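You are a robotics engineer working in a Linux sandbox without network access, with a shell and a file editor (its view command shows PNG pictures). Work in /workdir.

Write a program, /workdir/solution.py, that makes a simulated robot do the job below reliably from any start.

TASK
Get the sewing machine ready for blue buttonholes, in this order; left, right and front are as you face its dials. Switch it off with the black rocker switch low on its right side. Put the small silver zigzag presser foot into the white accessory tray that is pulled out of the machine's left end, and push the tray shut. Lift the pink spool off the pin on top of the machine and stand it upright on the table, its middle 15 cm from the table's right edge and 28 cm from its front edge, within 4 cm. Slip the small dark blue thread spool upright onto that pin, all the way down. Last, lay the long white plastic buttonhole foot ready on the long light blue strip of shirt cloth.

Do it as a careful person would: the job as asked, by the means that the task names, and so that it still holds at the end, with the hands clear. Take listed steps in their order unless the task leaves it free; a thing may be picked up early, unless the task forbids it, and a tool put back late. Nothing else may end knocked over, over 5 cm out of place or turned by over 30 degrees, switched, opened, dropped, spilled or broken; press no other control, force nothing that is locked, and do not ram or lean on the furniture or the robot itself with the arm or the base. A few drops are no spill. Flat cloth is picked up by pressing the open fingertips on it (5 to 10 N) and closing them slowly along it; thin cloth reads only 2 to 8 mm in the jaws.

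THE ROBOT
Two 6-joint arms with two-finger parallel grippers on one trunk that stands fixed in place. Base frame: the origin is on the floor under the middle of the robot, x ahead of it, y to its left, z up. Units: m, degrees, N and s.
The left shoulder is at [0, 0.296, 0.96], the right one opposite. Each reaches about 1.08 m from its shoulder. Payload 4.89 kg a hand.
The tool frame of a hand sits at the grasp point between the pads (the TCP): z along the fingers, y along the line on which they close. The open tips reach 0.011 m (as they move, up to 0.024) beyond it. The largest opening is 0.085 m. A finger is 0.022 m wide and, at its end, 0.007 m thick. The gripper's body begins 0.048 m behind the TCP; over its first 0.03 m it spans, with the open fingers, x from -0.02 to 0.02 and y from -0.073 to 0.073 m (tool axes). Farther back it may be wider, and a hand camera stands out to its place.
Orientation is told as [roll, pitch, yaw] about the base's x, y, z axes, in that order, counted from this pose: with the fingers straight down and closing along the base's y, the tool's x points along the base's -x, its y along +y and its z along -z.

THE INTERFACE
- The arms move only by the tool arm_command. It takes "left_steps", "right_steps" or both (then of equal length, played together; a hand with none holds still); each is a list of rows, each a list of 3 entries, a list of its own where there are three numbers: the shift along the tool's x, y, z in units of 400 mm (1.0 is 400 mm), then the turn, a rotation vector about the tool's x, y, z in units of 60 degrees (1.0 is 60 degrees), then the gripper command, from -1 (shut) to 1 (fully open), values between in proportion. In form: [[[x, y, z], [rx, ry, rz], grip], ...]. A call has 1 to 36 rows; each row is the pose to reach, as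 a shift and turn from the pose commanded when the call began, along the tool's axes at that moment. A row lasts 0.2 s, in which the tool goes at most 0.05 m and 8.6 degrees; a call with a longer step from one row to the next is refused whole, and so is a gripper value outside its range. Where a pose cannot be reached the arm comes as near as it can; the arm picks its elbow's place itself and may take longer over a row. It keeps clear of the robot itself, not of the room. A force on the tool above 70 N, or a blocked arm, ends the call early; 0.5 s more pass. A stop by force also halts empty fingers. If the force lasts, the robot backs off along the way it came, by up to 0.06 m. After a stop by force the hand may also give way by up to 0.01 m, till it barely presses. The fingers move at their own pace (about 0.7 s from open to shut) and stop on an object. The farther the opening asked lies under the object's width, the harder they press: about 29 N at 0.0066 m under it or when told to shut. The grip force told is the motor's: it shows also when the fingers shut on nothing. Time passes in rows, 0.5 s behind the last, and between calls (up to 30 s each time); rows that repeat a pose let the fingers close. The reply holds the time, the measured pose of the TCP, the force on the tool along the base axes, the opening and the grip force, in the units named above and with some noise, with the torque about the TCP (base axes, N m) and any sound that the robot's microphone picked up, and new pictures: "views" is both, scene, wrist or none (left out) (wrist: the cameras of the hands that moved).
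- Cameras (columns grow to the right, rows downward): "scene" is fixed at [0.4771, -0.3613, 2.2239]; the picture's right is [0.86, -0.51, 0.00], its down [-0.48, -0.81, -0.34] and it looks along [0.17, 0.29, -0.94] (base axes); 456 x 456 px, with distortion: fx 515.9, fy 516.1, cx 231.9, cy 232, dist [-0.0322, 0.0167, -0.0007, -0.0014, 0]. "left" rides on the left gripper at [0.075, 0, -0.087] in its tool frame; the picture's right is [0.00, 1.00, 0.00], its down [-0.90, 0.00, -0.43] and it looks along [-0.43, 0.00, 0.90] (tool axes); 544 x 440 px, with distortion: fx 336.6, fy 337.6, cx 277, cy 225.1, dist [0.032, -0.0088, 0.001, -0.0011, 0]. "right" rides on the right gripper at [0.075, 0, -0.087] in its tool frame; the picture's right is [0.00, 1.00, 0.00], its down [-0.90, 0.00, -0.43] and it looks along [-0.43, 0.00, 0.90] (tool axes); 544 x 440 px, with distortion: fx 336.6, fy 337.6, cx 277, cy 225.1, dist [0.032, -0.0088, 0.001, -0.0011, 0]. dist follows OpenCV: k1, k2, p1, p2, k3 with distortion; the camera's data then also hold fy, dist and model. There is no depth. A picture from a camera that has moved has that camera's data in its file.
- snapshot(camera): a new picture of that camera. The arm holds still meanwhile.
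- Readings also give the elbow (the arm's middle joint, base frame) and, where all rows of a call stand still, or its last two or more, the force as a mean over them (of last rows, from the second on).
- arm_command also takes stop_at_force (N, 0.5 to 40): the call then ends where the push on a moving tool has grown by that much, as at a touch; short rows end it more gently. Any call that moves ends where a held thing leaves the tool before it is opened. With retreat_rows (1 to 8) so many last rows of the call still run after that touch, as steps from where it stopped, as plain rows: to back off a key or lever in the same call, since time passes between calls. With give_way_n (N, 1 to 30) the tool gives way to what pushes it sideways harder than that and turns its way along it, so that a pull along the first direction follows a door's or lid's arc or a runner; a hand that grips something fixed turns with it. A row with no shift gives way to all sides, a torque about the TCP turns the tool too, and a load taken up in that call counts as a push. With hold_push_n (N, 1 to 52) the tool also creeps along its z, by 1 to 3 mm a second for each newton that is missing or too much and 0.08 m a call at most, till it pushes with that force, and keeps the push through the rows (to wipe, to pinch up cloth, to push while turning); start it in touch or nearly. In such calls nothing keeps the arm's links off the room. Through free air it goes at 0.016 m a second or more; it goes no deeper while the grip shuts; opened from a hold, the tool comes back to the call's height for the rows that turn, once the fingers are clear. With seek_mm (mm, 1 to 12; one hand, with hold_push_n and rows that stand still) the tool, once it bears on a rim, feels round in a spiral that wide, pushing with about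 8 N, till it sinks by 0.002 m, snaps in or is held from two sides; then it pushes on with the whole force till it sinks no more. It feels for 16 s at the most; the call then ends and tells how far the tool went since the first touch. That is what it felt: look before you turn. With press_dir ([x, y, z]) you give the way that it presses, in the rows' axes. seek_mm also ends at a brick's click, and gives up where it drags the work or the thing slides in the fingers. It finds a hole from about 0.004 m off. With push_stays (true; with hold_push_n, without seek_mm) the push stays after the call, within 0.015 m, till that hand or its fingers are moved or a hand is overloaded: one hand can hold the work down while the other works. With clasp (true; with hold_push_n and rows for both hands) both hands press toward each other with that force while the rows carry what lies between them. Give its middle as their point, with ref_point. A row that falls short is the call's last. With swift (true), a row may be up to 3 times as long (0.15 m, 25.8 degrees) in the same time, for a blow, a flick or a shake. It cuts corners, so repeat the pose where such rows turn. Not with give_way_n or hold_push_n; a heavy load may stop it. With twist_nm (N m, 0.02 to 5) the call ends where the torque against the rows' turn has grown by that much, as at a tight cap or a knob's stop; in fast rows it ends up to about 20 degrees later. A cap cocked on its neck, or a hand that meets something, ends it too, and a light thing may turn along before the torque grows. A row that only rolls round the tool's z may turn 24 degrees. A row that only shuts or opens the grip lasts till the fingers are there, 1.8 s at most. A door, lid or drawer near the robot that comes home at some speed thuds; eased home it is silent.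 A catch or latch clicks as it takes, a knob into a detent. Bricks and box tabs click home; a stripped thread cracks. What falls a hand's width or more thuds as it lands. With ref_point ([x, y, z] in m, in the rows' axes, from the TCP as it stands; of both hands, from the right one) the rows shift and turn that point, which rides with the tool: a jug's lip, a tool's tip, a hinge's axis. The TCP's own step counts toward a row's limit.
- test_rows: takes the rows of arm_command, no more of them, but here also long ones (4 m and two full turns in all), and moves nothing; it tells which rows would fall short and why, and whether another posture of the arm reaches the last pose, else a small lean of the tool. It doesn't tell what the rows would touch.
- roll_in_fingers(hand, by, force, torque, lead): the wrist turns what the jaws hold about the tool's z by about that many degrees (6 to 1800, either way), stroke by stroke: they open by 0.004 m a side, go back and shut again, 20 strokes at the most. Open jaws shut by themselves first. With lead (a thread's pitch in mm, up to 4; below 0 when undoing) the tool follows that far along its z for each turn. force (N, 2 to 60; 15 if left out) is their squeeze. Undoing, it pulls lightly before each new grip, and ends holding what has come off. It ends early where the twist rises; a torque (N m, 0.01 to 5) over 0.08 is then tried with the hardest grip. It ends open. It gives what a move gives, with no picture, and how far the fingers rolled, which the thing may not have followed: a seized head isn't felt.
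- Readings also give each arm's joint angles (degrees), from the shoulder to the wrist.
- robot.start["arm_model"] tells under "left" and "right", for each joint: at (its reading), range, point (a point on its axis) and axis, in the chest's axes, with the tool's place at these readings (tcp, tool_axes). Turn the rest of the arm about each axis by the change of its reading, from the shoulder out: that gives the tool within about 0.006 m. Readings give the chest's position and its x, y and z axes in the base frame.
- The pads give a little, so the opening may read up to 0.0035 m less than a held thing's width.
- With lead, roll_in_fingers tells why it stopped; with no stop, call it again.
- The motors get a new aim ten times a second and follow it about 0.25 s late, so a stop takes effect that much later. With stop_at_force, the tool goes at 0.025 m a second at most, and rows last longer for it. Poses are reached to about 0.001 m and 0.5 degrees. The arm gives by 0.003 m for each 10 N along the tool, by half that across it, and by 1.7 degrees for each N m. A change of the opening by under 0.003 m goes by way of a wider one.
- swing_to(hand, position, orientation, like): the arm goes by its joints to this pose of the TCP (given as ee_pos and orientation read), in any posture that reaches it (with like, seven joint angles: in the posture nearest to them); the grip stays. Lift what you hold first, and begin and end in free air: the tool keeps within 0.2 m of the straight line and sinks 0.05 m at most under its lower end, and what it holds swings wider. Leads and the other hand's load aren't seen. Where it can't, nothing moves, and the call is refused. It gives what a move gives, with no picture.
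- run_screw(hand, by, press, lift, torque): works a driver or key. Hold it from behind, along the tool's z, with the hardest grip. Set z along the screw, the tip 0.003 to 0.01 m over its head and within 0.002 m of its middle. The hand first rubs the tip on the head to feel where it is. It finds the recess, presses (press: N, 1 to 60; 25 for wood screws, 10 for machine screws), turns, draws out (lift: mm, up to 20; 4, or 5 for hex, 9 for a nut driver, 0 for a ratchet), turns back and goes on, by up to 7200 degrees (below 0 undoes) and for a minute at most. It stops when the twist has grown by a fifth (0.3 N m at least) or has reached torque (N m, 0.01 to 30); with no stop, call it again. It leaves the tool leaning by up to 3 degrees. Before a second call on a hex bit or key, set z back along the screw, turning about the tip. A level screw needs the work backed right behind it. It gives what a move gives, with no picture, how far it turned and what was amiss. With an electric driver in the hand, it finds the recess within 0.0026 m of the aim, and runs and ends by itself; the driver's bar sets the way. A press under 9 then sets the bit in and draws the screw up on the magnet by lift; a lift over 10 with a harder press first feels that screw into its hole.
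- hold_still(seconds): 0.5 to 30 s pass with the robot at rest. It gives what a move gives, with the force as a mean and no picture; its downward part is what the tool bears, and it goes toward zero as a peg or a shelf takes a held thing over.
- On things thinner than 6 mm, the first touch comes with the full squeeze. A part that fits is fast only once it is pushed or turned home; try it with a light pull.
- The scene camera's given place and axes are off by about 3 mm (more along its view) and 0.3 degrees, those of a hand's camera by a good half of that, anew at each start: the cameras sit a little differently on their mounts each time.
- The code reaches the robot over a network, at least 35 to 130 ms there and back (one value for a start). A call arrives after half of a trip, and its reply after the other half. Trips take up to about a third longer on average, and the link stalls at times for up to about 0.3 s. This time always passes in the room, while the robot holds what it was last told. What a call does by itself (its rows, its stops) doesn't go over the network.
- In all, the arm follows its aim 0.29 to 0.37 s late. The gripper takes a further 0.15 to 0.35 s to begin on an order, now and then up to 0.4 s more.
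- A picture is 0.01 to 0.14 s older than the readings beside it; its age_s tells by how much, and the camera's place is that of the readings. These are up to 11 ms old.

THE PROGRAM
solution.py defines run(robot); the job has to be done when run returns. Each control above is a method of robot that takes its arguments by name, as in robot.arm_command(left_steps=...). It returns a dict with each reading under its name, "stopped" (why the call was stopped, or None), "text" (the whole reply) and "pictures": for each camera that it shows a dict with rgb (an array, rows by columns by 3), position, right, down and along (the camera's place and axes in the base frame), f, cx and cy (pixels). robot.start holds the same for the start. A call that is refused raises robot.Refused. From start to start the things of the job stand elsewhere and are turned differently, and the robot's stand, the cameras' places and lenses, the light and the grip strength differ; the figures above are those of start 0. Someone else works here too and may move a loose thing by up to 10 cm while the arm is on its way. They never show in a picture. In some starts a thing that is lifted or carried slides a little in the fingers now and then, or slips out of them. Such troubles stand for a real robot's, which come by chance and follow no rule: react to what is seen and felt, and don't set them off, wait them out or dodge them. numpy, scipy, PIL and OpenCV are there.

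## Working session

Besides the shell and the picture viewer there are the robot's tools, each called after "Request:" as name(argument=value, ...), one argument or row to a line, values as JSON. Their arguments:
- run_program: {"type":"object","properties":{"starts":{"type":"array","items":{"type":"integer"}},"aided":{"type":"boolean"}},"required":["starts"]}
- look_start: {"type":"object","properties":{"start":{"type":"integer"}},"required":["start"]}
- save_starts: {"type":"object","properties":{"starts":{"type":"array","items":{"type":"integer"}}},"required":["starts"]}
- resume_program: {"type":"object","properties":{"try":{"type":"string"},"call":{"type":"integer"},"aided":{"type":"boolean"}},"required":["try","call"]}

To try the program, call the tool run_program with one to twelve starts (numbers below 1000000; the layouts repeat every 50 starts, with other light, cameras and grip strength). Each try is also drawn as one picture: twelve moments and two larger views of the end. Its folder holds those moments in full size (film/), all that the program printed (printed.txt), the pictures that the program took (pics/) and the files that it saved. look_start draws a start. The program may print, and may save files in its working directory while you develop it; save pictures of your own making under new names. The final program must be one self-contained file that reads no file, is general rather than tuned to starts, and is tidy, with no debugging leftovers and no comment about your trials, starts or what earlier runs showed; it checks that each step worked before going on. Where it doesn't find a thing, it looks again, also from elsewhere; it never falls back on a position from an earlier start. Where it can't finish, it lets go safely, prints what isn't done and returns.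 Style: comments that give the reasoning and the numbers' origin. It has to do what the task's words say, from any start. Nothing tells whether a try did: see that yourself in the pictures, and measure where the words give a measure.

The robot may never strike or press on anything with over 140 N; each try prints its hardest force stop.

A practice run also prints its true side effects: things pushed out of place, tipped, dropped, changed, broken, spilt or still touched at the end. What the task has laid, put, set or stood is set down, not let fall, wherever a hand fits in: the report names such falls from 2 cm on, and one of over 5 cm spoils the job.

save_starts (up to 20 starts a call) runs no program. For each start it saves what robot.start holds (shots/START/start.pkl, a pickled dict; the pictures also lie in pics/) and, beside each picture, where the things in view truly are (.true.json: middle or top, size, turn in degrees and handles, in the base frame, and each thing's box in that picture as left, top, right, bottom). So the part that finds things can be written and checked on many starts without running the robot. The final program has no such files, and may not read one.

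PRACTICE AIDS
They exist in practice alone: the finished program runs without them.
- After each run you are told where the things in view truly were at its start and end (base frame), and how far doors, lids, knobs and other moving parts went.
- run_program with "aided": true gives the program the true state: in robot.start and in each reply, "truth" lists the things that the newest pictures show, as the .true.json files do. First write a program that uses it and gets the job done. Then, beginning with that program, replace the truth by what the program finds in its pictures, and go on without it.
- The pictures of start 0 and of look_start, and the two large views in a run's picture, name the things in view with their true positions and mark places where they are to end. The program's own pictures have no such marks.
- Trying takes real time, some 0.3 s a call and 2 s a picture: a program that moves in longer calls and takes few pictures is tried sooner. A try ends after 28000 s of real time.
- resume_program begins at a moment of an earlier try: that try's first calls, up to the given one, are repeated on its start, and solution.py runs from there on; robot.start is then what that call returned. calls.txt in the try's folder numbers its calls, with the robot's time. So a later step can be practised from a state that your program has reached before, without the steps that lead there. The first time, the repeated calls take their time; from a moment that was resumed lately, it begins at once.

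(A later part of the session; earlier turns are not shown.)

```bash
cd /workdir; cat > short.sh <<'E'
sed -E "s/\"(left|right) joints allow[^\"]*\",? ?//; s/'stops so far[^']*',? ?//; s/, 'stopped in row.*//; s/\['stopped in row.*//; s/the force on the tool changed by as much as was asked; the commanded pose now lies on the row's line, as far along as the tool got/TOUCH/; s/ None \[\]//; s/stop_at_force/saf/" $1 | cut -c1-${2:-260}
E
bash short.sh runs/006_start6/printed.txt
```

```text
  1 2.5 left 8 {} [0.4506, 0.2804, 1.2802] [-0.2, -35.2, 0.1] F [-0.3, -0.2, 0.2] w 0.0853 0.0
  2 snapshot left first
  3 5.5 right 8 {} [0.4496, -0.2003, 1.2801] [-0.2, -35.1, 0.0] F [0.2, -0.6, 0.2] w 0.0853 0.1
  4 snapshot right first
  5 8.2 left 8 {} [0.4181, 0.4082, 1.2188] [-0.2, 0.2, -0.2] F [-1.1, -0.7, -0.1] w 0.0853 0.1
  6 11.2 right 9 {} [0.5161, 0.0252, 1.1805] [0.0, -30.1, 0.0] F [-0.4, -0.4, -0.7] w 0.0853 0.1
  7 snapshot right machine
  8 16.9 right 21 {} [0.3763, -0.0054, 1.1022] [0.1, 19.5, 120.1] F [0.3, -0.7, 0.2] w 0.0853 0.1
  9 snapshot right corner
  10 19.9 right 7 {} [0.4781, 0.1079, 1.0714] [0.1, 20.2, 150.1] F [-0.6, -0.7, 0.1] w 0.0853 0.0
  11 snapshot right table
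best 0.004 2 3
  12 26.7 right 25 {} [0.6771, -0.1703, 0.8781] [0.0, -45.0, 50.1] F [0.4, -0.7, -0.2] w 0.0853 0.0
  13 snapshot right switch
  14 28.7 right 1 {} [0.6772, -0.1703, 0.8782] [0.0, -45.0, 50.1] F [0.1, -0.8, -0.1] w 0.0 29.9
  15 30.2 right 4 {} [0.7136, -0.1368, 0.8207] [0.0, -44.9, 50.1] F [-0.3, 0.7, 0.0] w 0.0 30.2
  16 snapshot right switch
  17 35.2 right 20 {'saf': 8} [0.7136, -0.1225, 0.8205] [-0.1, -44.8, 50.0] F [0.9, -3.6, -0.5] w 0.0 29.8 stopped in row 20 (right hand): TOUCH ['heard: click', "stopped in row 20 (right hand): the force on the tool changed by as much as was asked; the comman
press True [-0.04596681 -0.07324192  0.8107065 ]
  18 36.3 right 2 {} [0.7132, -0.1452, 0.8208] [0.0, -45.4, 49.9] F [-0.7, 0.0, 0.0] w 0.0 29.6
  19 37.8 right 4 {} [0.6772, -0.169, 0.8787] [0.3, -45.0, 49.5] F [0.1, 0.1, 0.0] w 0.0 29.7
  20 39.7 right 1 {} [0.6767, -0.1687, 0.879] [0.2, -44.9, 49.7] F [-0.8, 0.6, 0.1] w 0.0844 0.1
  21 snapshot right switched
-12.0
  22 44.2 right 16 {} [0.4196, -0.4092, 1.2186] [0.0, -0.2, 0.0] F [0.7, 0.3, -0.2] w 0.0844 0.1
  23 47.7 left 11 {} [0.5075, 0.1748, 1.0042] [0.2, 20.1, -0.2] F [-0.6, -0.1, 0.1] w 0.0853 0.1
  24 snapshot left find zigzag
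best 0.008 10 20
grasp 0 2
  25 50.8 left 8 {} [0.4804, 0.1754, 0.8567] [-0.3, -0.1, -28.7] F [0.2, 1.3, -0.1] w 0.0853 0.2
  26 snapshot left above zigzag
  27 52.6 left 1 {} [0.4804, 0.1755, 0.8568] [-0.3, -0.1, -28.6] F [0.0, -0.2, -0.8] w 0.0297 0.0
  28 53.9 left 3 {} [0.4805, 0.1747, 0.7988] [0.4, 0.0, -29.1] F [0.6, 0.2, 0.5] w 0.0297 0.0
  29 snapshot left low zigzag
  30 57.1 left 14 {'saf': 3} [0.4806, 0.1751, 0.7836] [-0.3, 0.0, -29.1] F [-0.7, 0.9, 1.2] w 0.0297 0.0 stopped in row 13 (left hand): TOUCH ["stopped in row 13 (left hand): the force on the tool changed by as much as was asked; the commanded pose now lies on
table True -0.002853981585265286
  31 58.2 left 2 {} [0.481, 0.1752, 0.7854] [-0.3, -0.1, -29.1] F [-0.6, -0.7, 0.6] w 0.0297 0.0
  32 59.6 left 1 {} [0.4809, 0.1752, 0.7877] [-0.3, -0.3, -29.2] F [-3.0, 0.3, 4.0] w 0.0089 37.1 stopped in row 1 (left hand): the force on the tool passed its limit at 70 N (the readings are from after the stop); the commanded pose is now the measured one 
  33 61.1 left 4 {} [0.4816, 0.1755, 0.8677] [-0.2, -0.2, -29.1] F [0.1, -0.1, 0.6] w 0.0089 36.8
  34 snapshot left held zigzag
{'name': 'zigzag presser foot', 'centre': [0.483, 0.175, 0.843], 'size': [0.016, 0.031, 0.006], 'yaw': 62.0, 'tilt': 4, 'foot_top_z': [0.84, 0.847]}
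best 0.0559 151 300
(-0.036, 0.288, 0.784, 0, 8)
  35 66.2 left 10 {} [0.7237, 0.2748, 0.8818] [-8.1, -0.1, 0.1] F [0.0, 0.3, 0.4] w 0.0089 36.5
  36 snapshot left over tray
  37 67.4 left 2 {} [0.7344, 0.275, 0.8727] [-8.1, -0.1, 0.0] F [1.0, 0.7, -0.2] w 0.0089 36.8
  38 68.5 left 2 {} [0.7331, 0.2698, 0.8422] [-8.1, -0.1, 0.0] F [0.2, 0.4, 0.3] w 0.0089 37.1
  39 72.7 left 26 {'saf': 3} [0.7339, 0.2671, 0.8209] [-7.6, 0.1, 0.0] F [1.1, 0.0, 1.6] w 0.0089 36.8 stopped in row 18 (left hand): TOUCH ["stopped in row 18 (left hand): the force on the tool changed by as much as was asked; the commanded pose now lies on t
tray floor True [-0.03614231  0.2898658   0.79666087]
  40 73.8 left 2 {} [0.7338, 0.267, 0.821] [-7.6, 0.1, 0.0] F [-0.4, -0.3, 0.1] w 0.0089 37.4
  41 75.1 left 1 {} [0.7341, 0.2645, 0.8221] [-7.3, 0.1, 0.0] F [0.3, -8.2, 2.1] w 0.0184 0.1
  42 76.4 left 3 {} [0.7338, 0.2779, 0.8724] [-8.4, 0.3, 0.1] F [0.6, -0.6, -0.6] w 0.0192 0.1
  43 77.5 left 2 {} [0.7246, 0.2757, 0.8822] [-8.2, -0.2, 0.1] F [0.0, 0.3, 0.0] w 0.0192 0.0
  44 79.2 left 1 {} [0.7237, 0.2758, 0.8823] [-8.3, -0.1, -0.3] F [0.3, 1.3, -0.6] w 0.0852 0.0
  45 82.5 left 11 {} [0.7526, 0.3026, 0.8903] [-0.1, 9.9, 60.2] F [-0.3, -0.3, 0.0] w 0.0852 0.0
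  46 snapshot left in tray
{'name': 'zigzag presser foot', 'centre': [0.731, 0.26, 0.786], 'size': [0.016, 0.031, 0.006], 'yaw': 105.0, 'tilt': 6, 'foot_top_z': [0.782, 0.79]}
best 0.0101 0 4
(45, -80)
  47 84.6 left 1 {} [0.7525, 0.3026, 0.8904] [-0.1, 9.9, 60.1] F [0.1, -0.3, -0.3] w 0.0 30.0
  48 91.0 left 25 {} [0.7379, 0.4093, 0.8802] [-0.2, -44.8, -80.1] F [0.2, 0.2, -0.4] w 0.0 29.7
  49 92.5 left 4 {} [0.7382, 0.4093, 0.8193] [0.5, -45.2, -80.2] F [-0.5, -0.8, -0.1] w 0.0 30.4
  50 93.6 left 2 {} [0.7373, 0.3947, 0.8194] [-0.3, -44.7, -79.6] F [0.3, 0.1, 0.3] w 0.0 29.2
  51 100.3 left 30 {'saf': 15} [0.7362, 0.2812, 0.8206] [-0.1, -44.8, -80.0] F [-2.0, 9.8, -0.9] w 0.0 29.8 None ['heard: click', ]
tray False [-0.03647988  0.28184359  0.81082384]
  52 101.6 left 3 {} [0.7384, 0.3259, 0.819] [-0.1, -45.1, -80.0] F [0.5, 0.4, 0.2] w 0.0 29.5
  53 103.3 left 1 {} [0.7385, 0.3259, 0.819] [-0.1, -45.1, -80.0] F [-1.0, 0.2, 0.5] w 0.085 0.0
  54 snapshot left tray shut
  55 111.2 left 32 {} [0.7141, 0.2909, 0.9823] [-0.2, 20.5, 119.9] F [-0.4, 0.2, -1.0] w 0.085 0.0
  56 snapshot left tray shut
{'name': 'accessory tray', 'centre': [0.721, 0.204, 0.812], 'handles': [[0.737, 0.259, 0.827]], 'moves': 'slides', 'axis': [0.0, 1.0, 0.0], 'now': -0.0, 'shut_open': [0.0, 0.1]}
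  57 116.5 left 20 {} [0.419, 0.4081, 1.2201] [0.0, 0.3, 0.0] F [-1.2, -0.2, 0.7] w 0.085 0.0
best 34.0 30 74
right 60
  58 122.5 right 23 {} [0.7522, -0.0558, 1.164] [0.1, 60.0, -119.9] F [0.5, -1.2, -0.9] w 0.0844 0.0
  59 snapshot right pink above
  60 124.1 right 1 {} [0.7521, -0.0559, 1.1641] [0.2, 60.0, -119.8] F [-0.1, -0.2, -0.3] w 0.0549 0.0
  61 125.2 right 2 {} [0.7665, -0.0334, 1.1402] [0.2, 60.0, -119.8] F [-0.3, -0.3, 0.6] w 0.0549 0.0
  62 126.5 right 3 {} [0.765, -0.0335, 1.0904] [-0.9, 60.0, -120.8] F [-0.6, -0.3, -0.5] w 0.0549 0.0
  63 snapshot right pink low
  64 128.1 right 1 {} [0.7652, -0.0336, 1.0902] [-0.8, 60.0, -120.7] F [0.1, 0.3, 0.1] w 0.0288 36.7
  65 snapshot right pink gripped
  66 131.7 right 14 {'saf': 10} [0.7665, -0.0328, 1.1571] [0.6, 60.0, -119.5] F [0.6, -0.6, -0.5] w 0.0288 35.9
  67 snapshot right pink lifted
best 13.8279 22 25
  68 136.5 right 16 {} [0.5343, 0.0414, 0.8669] [-0.5, 60.2, -80.4] F [0.3, -0.2, 0.0] w 0.0288 36.6
  69 snapshot right pink over table
  70 137.9 right 3 {} [0.5366, 0.0415, 0.8083] [0.3, 60.1, -80.0] F [0.2, 1.5, 0.4] w 0.0288 36.7
  71 140.6 right 15 {'saf': 2.5} [0.5369, 0.0412, 0.7958] [0.3, 60.2, -79.9] F [0.6, 0.6, 0.7] w 0.0288 36.5 stopped in row 10 (right hand): TOUCH ["stopped in row 10 (right hand): the force on the tool changed by as much as was asked; the commanded pose now l
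set True -0.000200000000000089
  72 142.0 right 1 {} [0.5369, 0.0413, 0.7959] [0.5, 59.7, -79.8] F [0.4, -0.1, 0.3] w 0.0553 0.1
  73 143.5 right 4 {} [0.5413, 0.0164, 0.8712] [-0.7, 60.2, -80.3] F [-0.3, -0.4, -0.8] w 0.0553 0.0
  74 144.8 right 1 {} [0.5412, 0.0165, 0.8712] [-0.7, 60.2, -80.3] F [0.6, -0.2, -0.2] w 0.0851 0.1
  75 snapshot right pink stood
[{'name': 'thread spool', 'centre': [0.536, 0.05, 0.787], 'size': [0.029, 0.029, 0.054], 'yaw': -19.0, 'tilt': 0, 'foot_top_z': [0.76, 0.814]}, {'name': 'thread spool', 'centre': [0.444, 0.013, 0.787], 'size': [0.029, 0.029, 0.054], 'yaw': 25.0, 'tilt': 0, 'fo
  76 150.1 right 16 {} [0.7522, -0.0563, 1.1653] [0.0, 60.2, -119.9] F [0.0, 0.7, 0.7] w 0.0851 0.1
  77 snapshot right pin
  78 151.3 right 2 {} [0.7657, -0.0339, 1.1497] [0.0, 60.1, -119.9] F [0.0, 0.0, 0.5] w 0.0851 0.0
  79 snapshot right pin
  80 152.7 right 3 {} [0.7403, -0.0779, 1.1803] [0.3, 59.8, -119.8] F [-0.4, 1.0, -0.1] w 0.0851 0.0
  81 snapshot right pin
  82 156.4 right 11 {} [0.4439, -0.014, 1.0285] [0.0, 19.9, -90.2] F [-0.7, -0.1, -0.3] w 0.0851 0.0
  83 snapshot right find blue
best 13.3974 23 25
  84 159.8 right 9 {} [0.4552, -0.0203, 0.8717] [0.0, 60.1, -69.9] F [-0.1, -0.2, -0.1] w 0.0851 0.1
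  85 snapshot right blue above
  86 161.4 right 1 {} [0.4552, -0.0203, 0.872] [-0.1, 60.1, -70.1] F [0.6, 0.7, -0.2] w 0.0551 0.0
  87 162.5 right 2 {} [0.447, 0.0051, 0.8451] [-0.2, 60.1, -70.1] F [0.3, 0.4, -0.2] w 0.0551 0.0
  88 163.8 right 3 {} [0.447, 0.0054, 0.7963] [-0.1, 60.2, -70.0] F [-0.4, -0.6, 0.7] w 0.0551 0.1
  89 snapshot right blue low
  90 165.4 right 1 {} [0.4472, 0.0052, 0.7964] [-0.1, 60.0, -70.1] F [0.4, 0.5, 0.2] w 0.0285 37.0
  91 166.9 right 4 {} [0.4462, 0.0044, 0.8663] [-0.1, 60.0, -70.0] F [-0.7, 0.6, 0.6] w 0.0285 36.9
  92 snapshot right blue lifted
  93 172.0 right 16 {} [0.7657, -0.0332, 1.1589] [0.0, 60.1, -120.1] F [-0.2, -0.6, 0.2] w 0.0279 36.8
  94 snapshot right blue over pin
[{'name': 'thread spool', 'centre': [0.536, 0.05, 0.787], 'size': [0.029, 0.029, 0.054], 'yaw': -19.0, 'tilt': 0, 'foot_top_z': [0.76, 0.814]}, {'name': 'thread spool', 'centre': [0.769, -0.028, 1.149], 'size': [0.029, 0.029, 0.054], 'yaw': -14.0, 'tilt': 2, '
off [ 0.001  0.002 -0.   ]
  95 173.2 right 2 {} [0.7663, -0.0319, 1.1579] [0.0, 60.0, -120.0] F [0.1, 0.8, -0.3] w 0.0279 37.1
  96 174.2 right 2 {} [0.767, -0.0306, 1.1587] [0.0, 60.0, -120.0] F [0.6, -0.1, 0.7] w 0.0279 36.9
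  97 175.4 right 2 {} [0.7663, -0.031, 1.1588] [0.0, 60.0, -120.0] F [0.1, 0.6, 0.5] w 0.0279 37.4
  98 180.1 right 20 {'saf': 2.5} [0.7673, -0.0315, 1.1399] [0.4, 60.3, -120.0] F [0.5, -0.8, -0.5] w 0.0279 36.4
pin False 0.049900000000000055
  99 186.2 right 29 {'saf': 4} [0.7662, -0.0312, 1.0918] [0.5, 60.3, -120.0] F [-0.8, 1.1, 0.0] w 0.0279 37.1 stopped in row 27 (right hand): TOUCH ["stopped in row 27 (right hand): the force on the tool changed by as much as was asked; the commanded pose now 
pin True 0.0018000000000002458
  100 187.5 right 1 {} [0.7662, -0.0312, 1.0918] [0.5, 60.3, -120.0] F [0.4, 1.7, -0.8] w 0.0548 0.0
  101 189.0 right 4 {} [0.7524, -0.0556, 1.1648] [-0.3, 59.9, -120.2] F [0.3, 0.3, -0.8] w 0.0548 0.0
  102 190.5 right 1 {} [0.7523, -0.0556, 1.1649] [-0.2, 59.9, -120.1] F [-0.3, 1.0, 0.7] w 0.0853 0.0
  103 snapshot right blue on
[{'name': 'thread spool', 'centre': [0.536, 0.05, 0.787], 'size': [0.029, 0.029, 0.054], 'yaw': -19.0, 'tilt': 0, 'foot_top_z': [0.76, 0.814]}, {'name': 'thread spool', 'centre': [0.77, -0.025, 1.081], 'size': [0.029, 0.029, 0.054], 'yaw': -15.0, 'tilt': 0, 'f
  104 196.7 right 23 {} [0.4198, -0.41, 1.2193] [0.2, 0.1, 0.3] F [0.9, -0.3, -0.3] w 0.0853 0.2
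  105 200.7 left 12 {} [0.5353, 0.1283, 1.0049] [0.1, 20.0, 30.2] F [-0.4, -0.1, -0.2] w 0.085 0.1
  106 snapshot left find buttonhole
best 0.0034 9 10
grasp 20 2
  107 204.2 left 10 {} [0.5087, 0.1139, 0.8589] [-0.1, -19.7, 16.2] F [0.1, -0.5, -0.5] w 0.085 0.1
  108 snapshot left above buttonhole
  109 206.0 left 1 {} [0.5087, 0.1139, 0.8588] [0.0, -19.7, 16.2] F [0.8, 0.4, -0.5] w 0.0337 0.1
  110 207.3 left 3 {} [0.5091, 0.1138, 0.799] [0.0, -20.2, 15.7] F [-0.2, -0.5, -0.8] w 0.0337 0.0
  111 snapshot left low buttonhole
  112 210.3 left 13 {'saf': 3} [0.5095, 0.1133, 0.7856] [0.0, -20.2, 15.7] F [0.0, -0.1, 0.5] w 0.0337 0.0 stopped in row 12 (left hand): TOUCH ["stopped in row 12 (left hand): the force on the tool changed by as much as was asked; the commanded pose now lies 
table True -0.0020073322970697305
  113 211.4 left 2 {} [0.5093, 0.1132, 0.7876] [0.0, -20.2, 16.2] F [-0.4, 0.1, 0.0] w 0.0337 0.0
  114 212.7 left 1 {} [0.5093, 0.1131, 0.7881] [0.0, -20.2, 16.2] F [-0.9, 0.2, 1.5] w 0.0245 36.6
  115 214.0 left 4 {} [0.5095, 0.1136, 0.8191] [-0.1, -20.4, 16.2] F [0.3, 1.0, -0.8] w 0.0002 30.1 stopped in row 4 (left hand): the held thing left the tool; the commanded pose is now the measured one 
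Traceback (most recent call last):
  File "solution.py", line 762, in run
    flat(h,'white buttonhole foot',BUTTONHOLE_SIZE,'buttonhole')
    ~~~~^^^^^^^^^^^^^^^^^^^^^^^^^^^^^^^^^^^^^^^^^^^^^^^^^^^^^^^^
  File "solution.py", line 697, in flat
    h.open_to(0); h.load=np.array([[0,0,.02,.008]]); h.line(h.pose.raised(.08)); tag('held '+key); h.picture(); print(T[name])
                                                     ~~~~~~^^^^^^^^^^^^^^^^^^^^
  File "solution.py", line 518, in line
    self.free_move([between(self.pose, target, share) for share in eased(length)])
    ~~~~~~~~~~~~~~^^^^^^^^^^^^^^^^^^^^^^^^^^^^^^^^^^^^^^^^^^^^^^^^^^^^^^^^^^^^^^^^
  File "solution.py", line 508, in free_move
    stopped = self.play(poses)
  File "solution.py", line 497, in play
    self.check_load()
    ~~~~~~~~~~~~~~~^^
  File "solution.py", line 505, in check_load
    raise Lost("it slipped out of the fingers")
<run_path>.Lost: it slipped out of the fingers
```

```bash
cd /workdir && ls && cat src/00_head.py src/10_picture.py
```

```text
aided.py
calib_test.py
dev.py
geo.py
kin.py
mont.py
pics
reach.py
runs
short.sh
shots
solution.py
src
start0
tab.py
truth.py
v
"""Get the sewing machine ready for blue buttonholes.

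Lengths are in metres and angles in degrees. Sizes of the machine and of its parts were measured
on them; where anything stands is found anew in the pictures.
"""
import itertools
import math
from collections import namedtuple

import cv2
import numpy as np
from scipy.ndimage import gaussian_filter1d, map_coordinates
from scipy.optimize import least_squares
from scipy.spatial.transform import Rotation


class Trouble(Exception):
    """A step cannot be carried out or did not work."""


# ---------------------------------------------------------------------------------------------
# Geometry
# ---------------------------------------------------------------------------------------------

UP = np.array([0.0, 0.0, 1.0])
FINGERS_DOWN = np.diag([-1.0, 1.0, -1.0])   # the tool's axes at orientation [0, 0, 0]


def vec(*values):
    return np.array(values, float)


def unit(v):
    return v / np.linalg.norm(v, axis=-1, keepdims=True)


def heading(azimuth):
    """The level unit vector at this angle from the base's x."""
    return vec(math.cos(math.radians(azimuth)), math.sin(math.radians(azimuth)), 0)


def azimuth_of(v):
    return math.degrees(math.atan2(v[1], v[0]))


def turn(axis, angle):
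    """The rotation matrix about the axis 'x', 'y' or 'z'."""
    c, s = math.cos(math.radians(angle)), math.sin(math.radians(angle))
    return np.array({"x": [[1, 0, 0], [0, c, -s], [0, s, c]],
                     "y": [[c, 0, s], [0, 1, 0], [-s, 0, c]],
                     "z": [[c, -s, 0], [s, c, 0], [0, 0, 1]]}[axis], float)


def spin(rotation_vector):
    return Rotation.from_rotvec(rotation_vector, degrees=True).as_matrix()


def rotation_vector(matrix):
    return Rotation.from_matrix(matrix).as_rotvec(degrees=True)


def tool_axes(tilt, azimuth, roll=0):
    """Fingers lifted by `tilt` from straight down toward `azimuth`. They close along a level
    line, with the camera below them at roll 0 and above them at roll 180."""
    return turn("z", azimuth) @ turn("y", -tilt) @ FINGERS_DOWN @ turn("z", roll)


class Pose(namedtuple("Pose", "p R")):
    """A frame: its origin, and its axes as the columns of R."""

    def __call__(self, local):
        return np.asarray(local, float) @ self.R.T + self.p

    def local(self, points):
        return (np.asarray(points, float) - self.p) @ self.R

    def shifted(self, shift):
        return Pose(self.p + shift, self.R)

    def raised(self, height):
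        return self.shifted(height * UP)

    def backed(self, distance):
        return self.shifted(-distance * self.R[:, 2])

    def __matmul__(self, inner):
        return Pose(self(inner.p), self.R @ inner.R)

    def inverse(self):
        return Pose(-self.p @ self.R, self.R.T)

    @property
    def yaw(self):
        return azimuth_of(self.R[:, 0])


def level_pose(x, y, z, yaw):
    return Pose(vec(x, y, z), turn("z", yaw))


def putting(tool_point, place, axes):
    """The tool pose with these axes that brings a point riding with the tool to `place`."""
    return Pose(place - axes @ tool_point, axes)


# ---------------------------------------------------------------------------------------------
# Pictures, and fitting the outline of a known thing to them
# ---------------------------------------------------------------------------------------------

class Picture:
    """A picture with its camera's pose (x right, y down, z along the view)."""

    def __init__(self, data, mount_error=None):
        self.rgb = np.asarray(data["rgb"], np.float32)
        axes = np.column_stack([data["right"], data["down"], data["along"]])
        self.camera = Pose(np.array(data["position"], float), Rotation.from_matrix(axes).as_matrix())
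        if mount_error is not None:
            self.camera = self.camera @ mount_error
        self.focal = vec(data["f"], data.get("fy", data["f"]))
        self.centre = vec(data["cx"], data["cy"])
        self.distortion = np.array(data.get("dist", np.zeros(5)), float)
        self.size = vec(*self.rgb.shape[1::-1])
        self.grey = self.rgb.mean(axis=2)

    def pixels(self, points, camera=None):
        """Where points of the base frame show."""
        seen = (camera or self.camera).local(points)
        depth = np.maximum(seen[..., 2], 1e-3)
        # The distortion's polynomial folds back far outside the picture, hence the clipping.
        x, y = np.clip(seen[..., 0] / depth, -1.5, 1.5), np.clip(seen[..., 1] / depth, -1.5, 1.5)
        k1, k2, p1, p2, k3 = self.distortion
        r2 = x * x + y * y
        radial = 1 + r2 * (k1 + r2 * (k2 + r2 * k3))
        bent = np.stack([x * radial + 2 * p1 * x * y + p2 * (r2 + 2 * x * x),
                         y * radial + 2 * p2 * x * y + p1 * (r2 + 2 * y * y)], axis=-1)
        return bent * self.focal + self.centre

    def rays(self, pixels):
        pixels = np.asarray(pixels, float)
        flat = cv2.undistortPoints(((pixels - self.centre) / self.focal).reshape(-1, 1, 2),
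                                   np.eye(3), self.distortion).reshape(pixels.shape)
        return np.concatenate([flat, np.ones_like(flat[..., :1])], axis=-1) @ self.camera.R.T

    def on_plane(self, pixels, point, normal=UP):
        """Where the pixels' rays meet the plane through `point`."""
        rays = self.rays(pixels)
        return self.camera.p + rays * ((point - self.camera.p) @ normal / (rays @ normal))[..., None]

    def contains(self, pixels, margin=0):
        return np.all((pixels >= margin) & (pixels <= self.size - 1 - margin), axis=-1)


def sample(channel, pixels):
    return map_coordinates(channel, [pixels[..., 1], pixels[..., 0]], order=1, mode="nearest")


def edge(a, b, bright, count):
    """Samples of the straight edge from a to b. Each is three points: one on the edge, one just
    farther along it and one just beside it, in the direction `bright`."""
    a, b = np.array(a, float), np.array(b, float)
    at = a + np.linspace(0, 1, count)[:, None] * (b - a)
    return np.stack([at, at + 1e-4 * unit(b - a), at + 1e-4 * unit(np.array(bright, float))], axis=1)


def rim(radius, z, angles, bright_inside=True):
    """Samples of a level circle round the z axis, in the form that `edge` gives."""
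    angles = np.radians(angles)
    out = np.stack([np.cos(angles), np.sin(angles), np.zeros_like(angles)], axis=1)
    at = radius * out + z * UP
    return np.stack([at, at + 1e-4 * np.cross(UP, out), at + (-1e-4 if bright_inside else 1e-4) * out], axis=1)


def find_edges(channel, samples, reach, contrast):
    """Search `reach` pixels to both sides of each projected sample for the steepest rise toward
    its bright side. Gives the places, the normals and which samples showed a rise of `contrast`."""
    at = samples[:, 0]
    along = unit(samples[:, 1] - at + 1e-12)
    normal = along[:, ::-1] * [1, -1]
    normal *= np.sign(np.sum(normal * (samples[:, 2] - at), axis=1))[:, None]
    offsets = np.arange(-reach - 2, reach + 2.1, 0.5)
    line = at[:, None] + offsets[:, None] * normal[:, None]
    profile = np.mean([sample(channel, line + k * along[:, None]) for k in (-1, 0, 1)], axis=0)
    # With this smoothing a sharp step of height h gives a slope of about h / 4 a sample.
    rise = 4 * gaussian_filter1d(profile, 1.3, axis=1, order=1)[:, 3:-3]
    rows, peak = np.arange(len(at)), np.argmax(rise[:, 1:-1], axis=1) + 1
    before, top, after = rise[rows, peak - 1], rise[rows, peak], rise[rows, peak + 1]
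    shift = 0.5 * (before - after) / np.minimum(before - 2 * top + after, -1e-9)
    place = at + (offsets[peak + 3] + 0.5 * np.clip(shift, -1, 1))[:, None] * normal
    inside = np.all((place >= 2) & (place <= vec(*channel.shape[::-1]) - 3), axis=1)
    return place, normal, inside & (top >= np.maximum(before, after)) & (top > contrast)


Fit = namedtuple("Fit", "values support")


def fit_outline(views, start, spread, reaches, tolerance=1.0):
    """Move an outline till it lies on the pictures' edges.

    views:   (channel, contrast, function from the parameters to projected edge samples)
    spread:  how far each parameter is expected to be off; it holds those that the edges don't fix
    reaches: search widths in pixels, coarse to fine
    Gives the parameters and the share of the samples that end within `tolerance` of an edge."""
    start, spread = np.array(start, float), np.array(spread, float)
    steps = np.zeros(len(start))
    for reach in reaches:
        found = [find_edges(channel, outline(start + steps * spread), reach, contrast)
                 for channel, contrast, outline in views]

        def misses(trial):
            return np.concatenate([np.sum((outline(start + trial * spread)[:, 0] - place) * normal, axis=1)[seen]
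                                   for (_, _, outline), (place, normal, seen) in zip(views, found)])

        # Cauchy's loss lets edges of other things, which some samples catch, count for little.
        steps = least_squares(lambda trial: np.r_[misses(trial), 0.3 * trial], steps,
                              loss="cauchy", f_scale=max(0.4, reach / 5), max_nfev=30).x
    total = sum(len(seen) for _, _, seen in found)
    return Fit(start + steps * spread, np.sum(np.abs(misses(steps)) < tolerance) / total)
```

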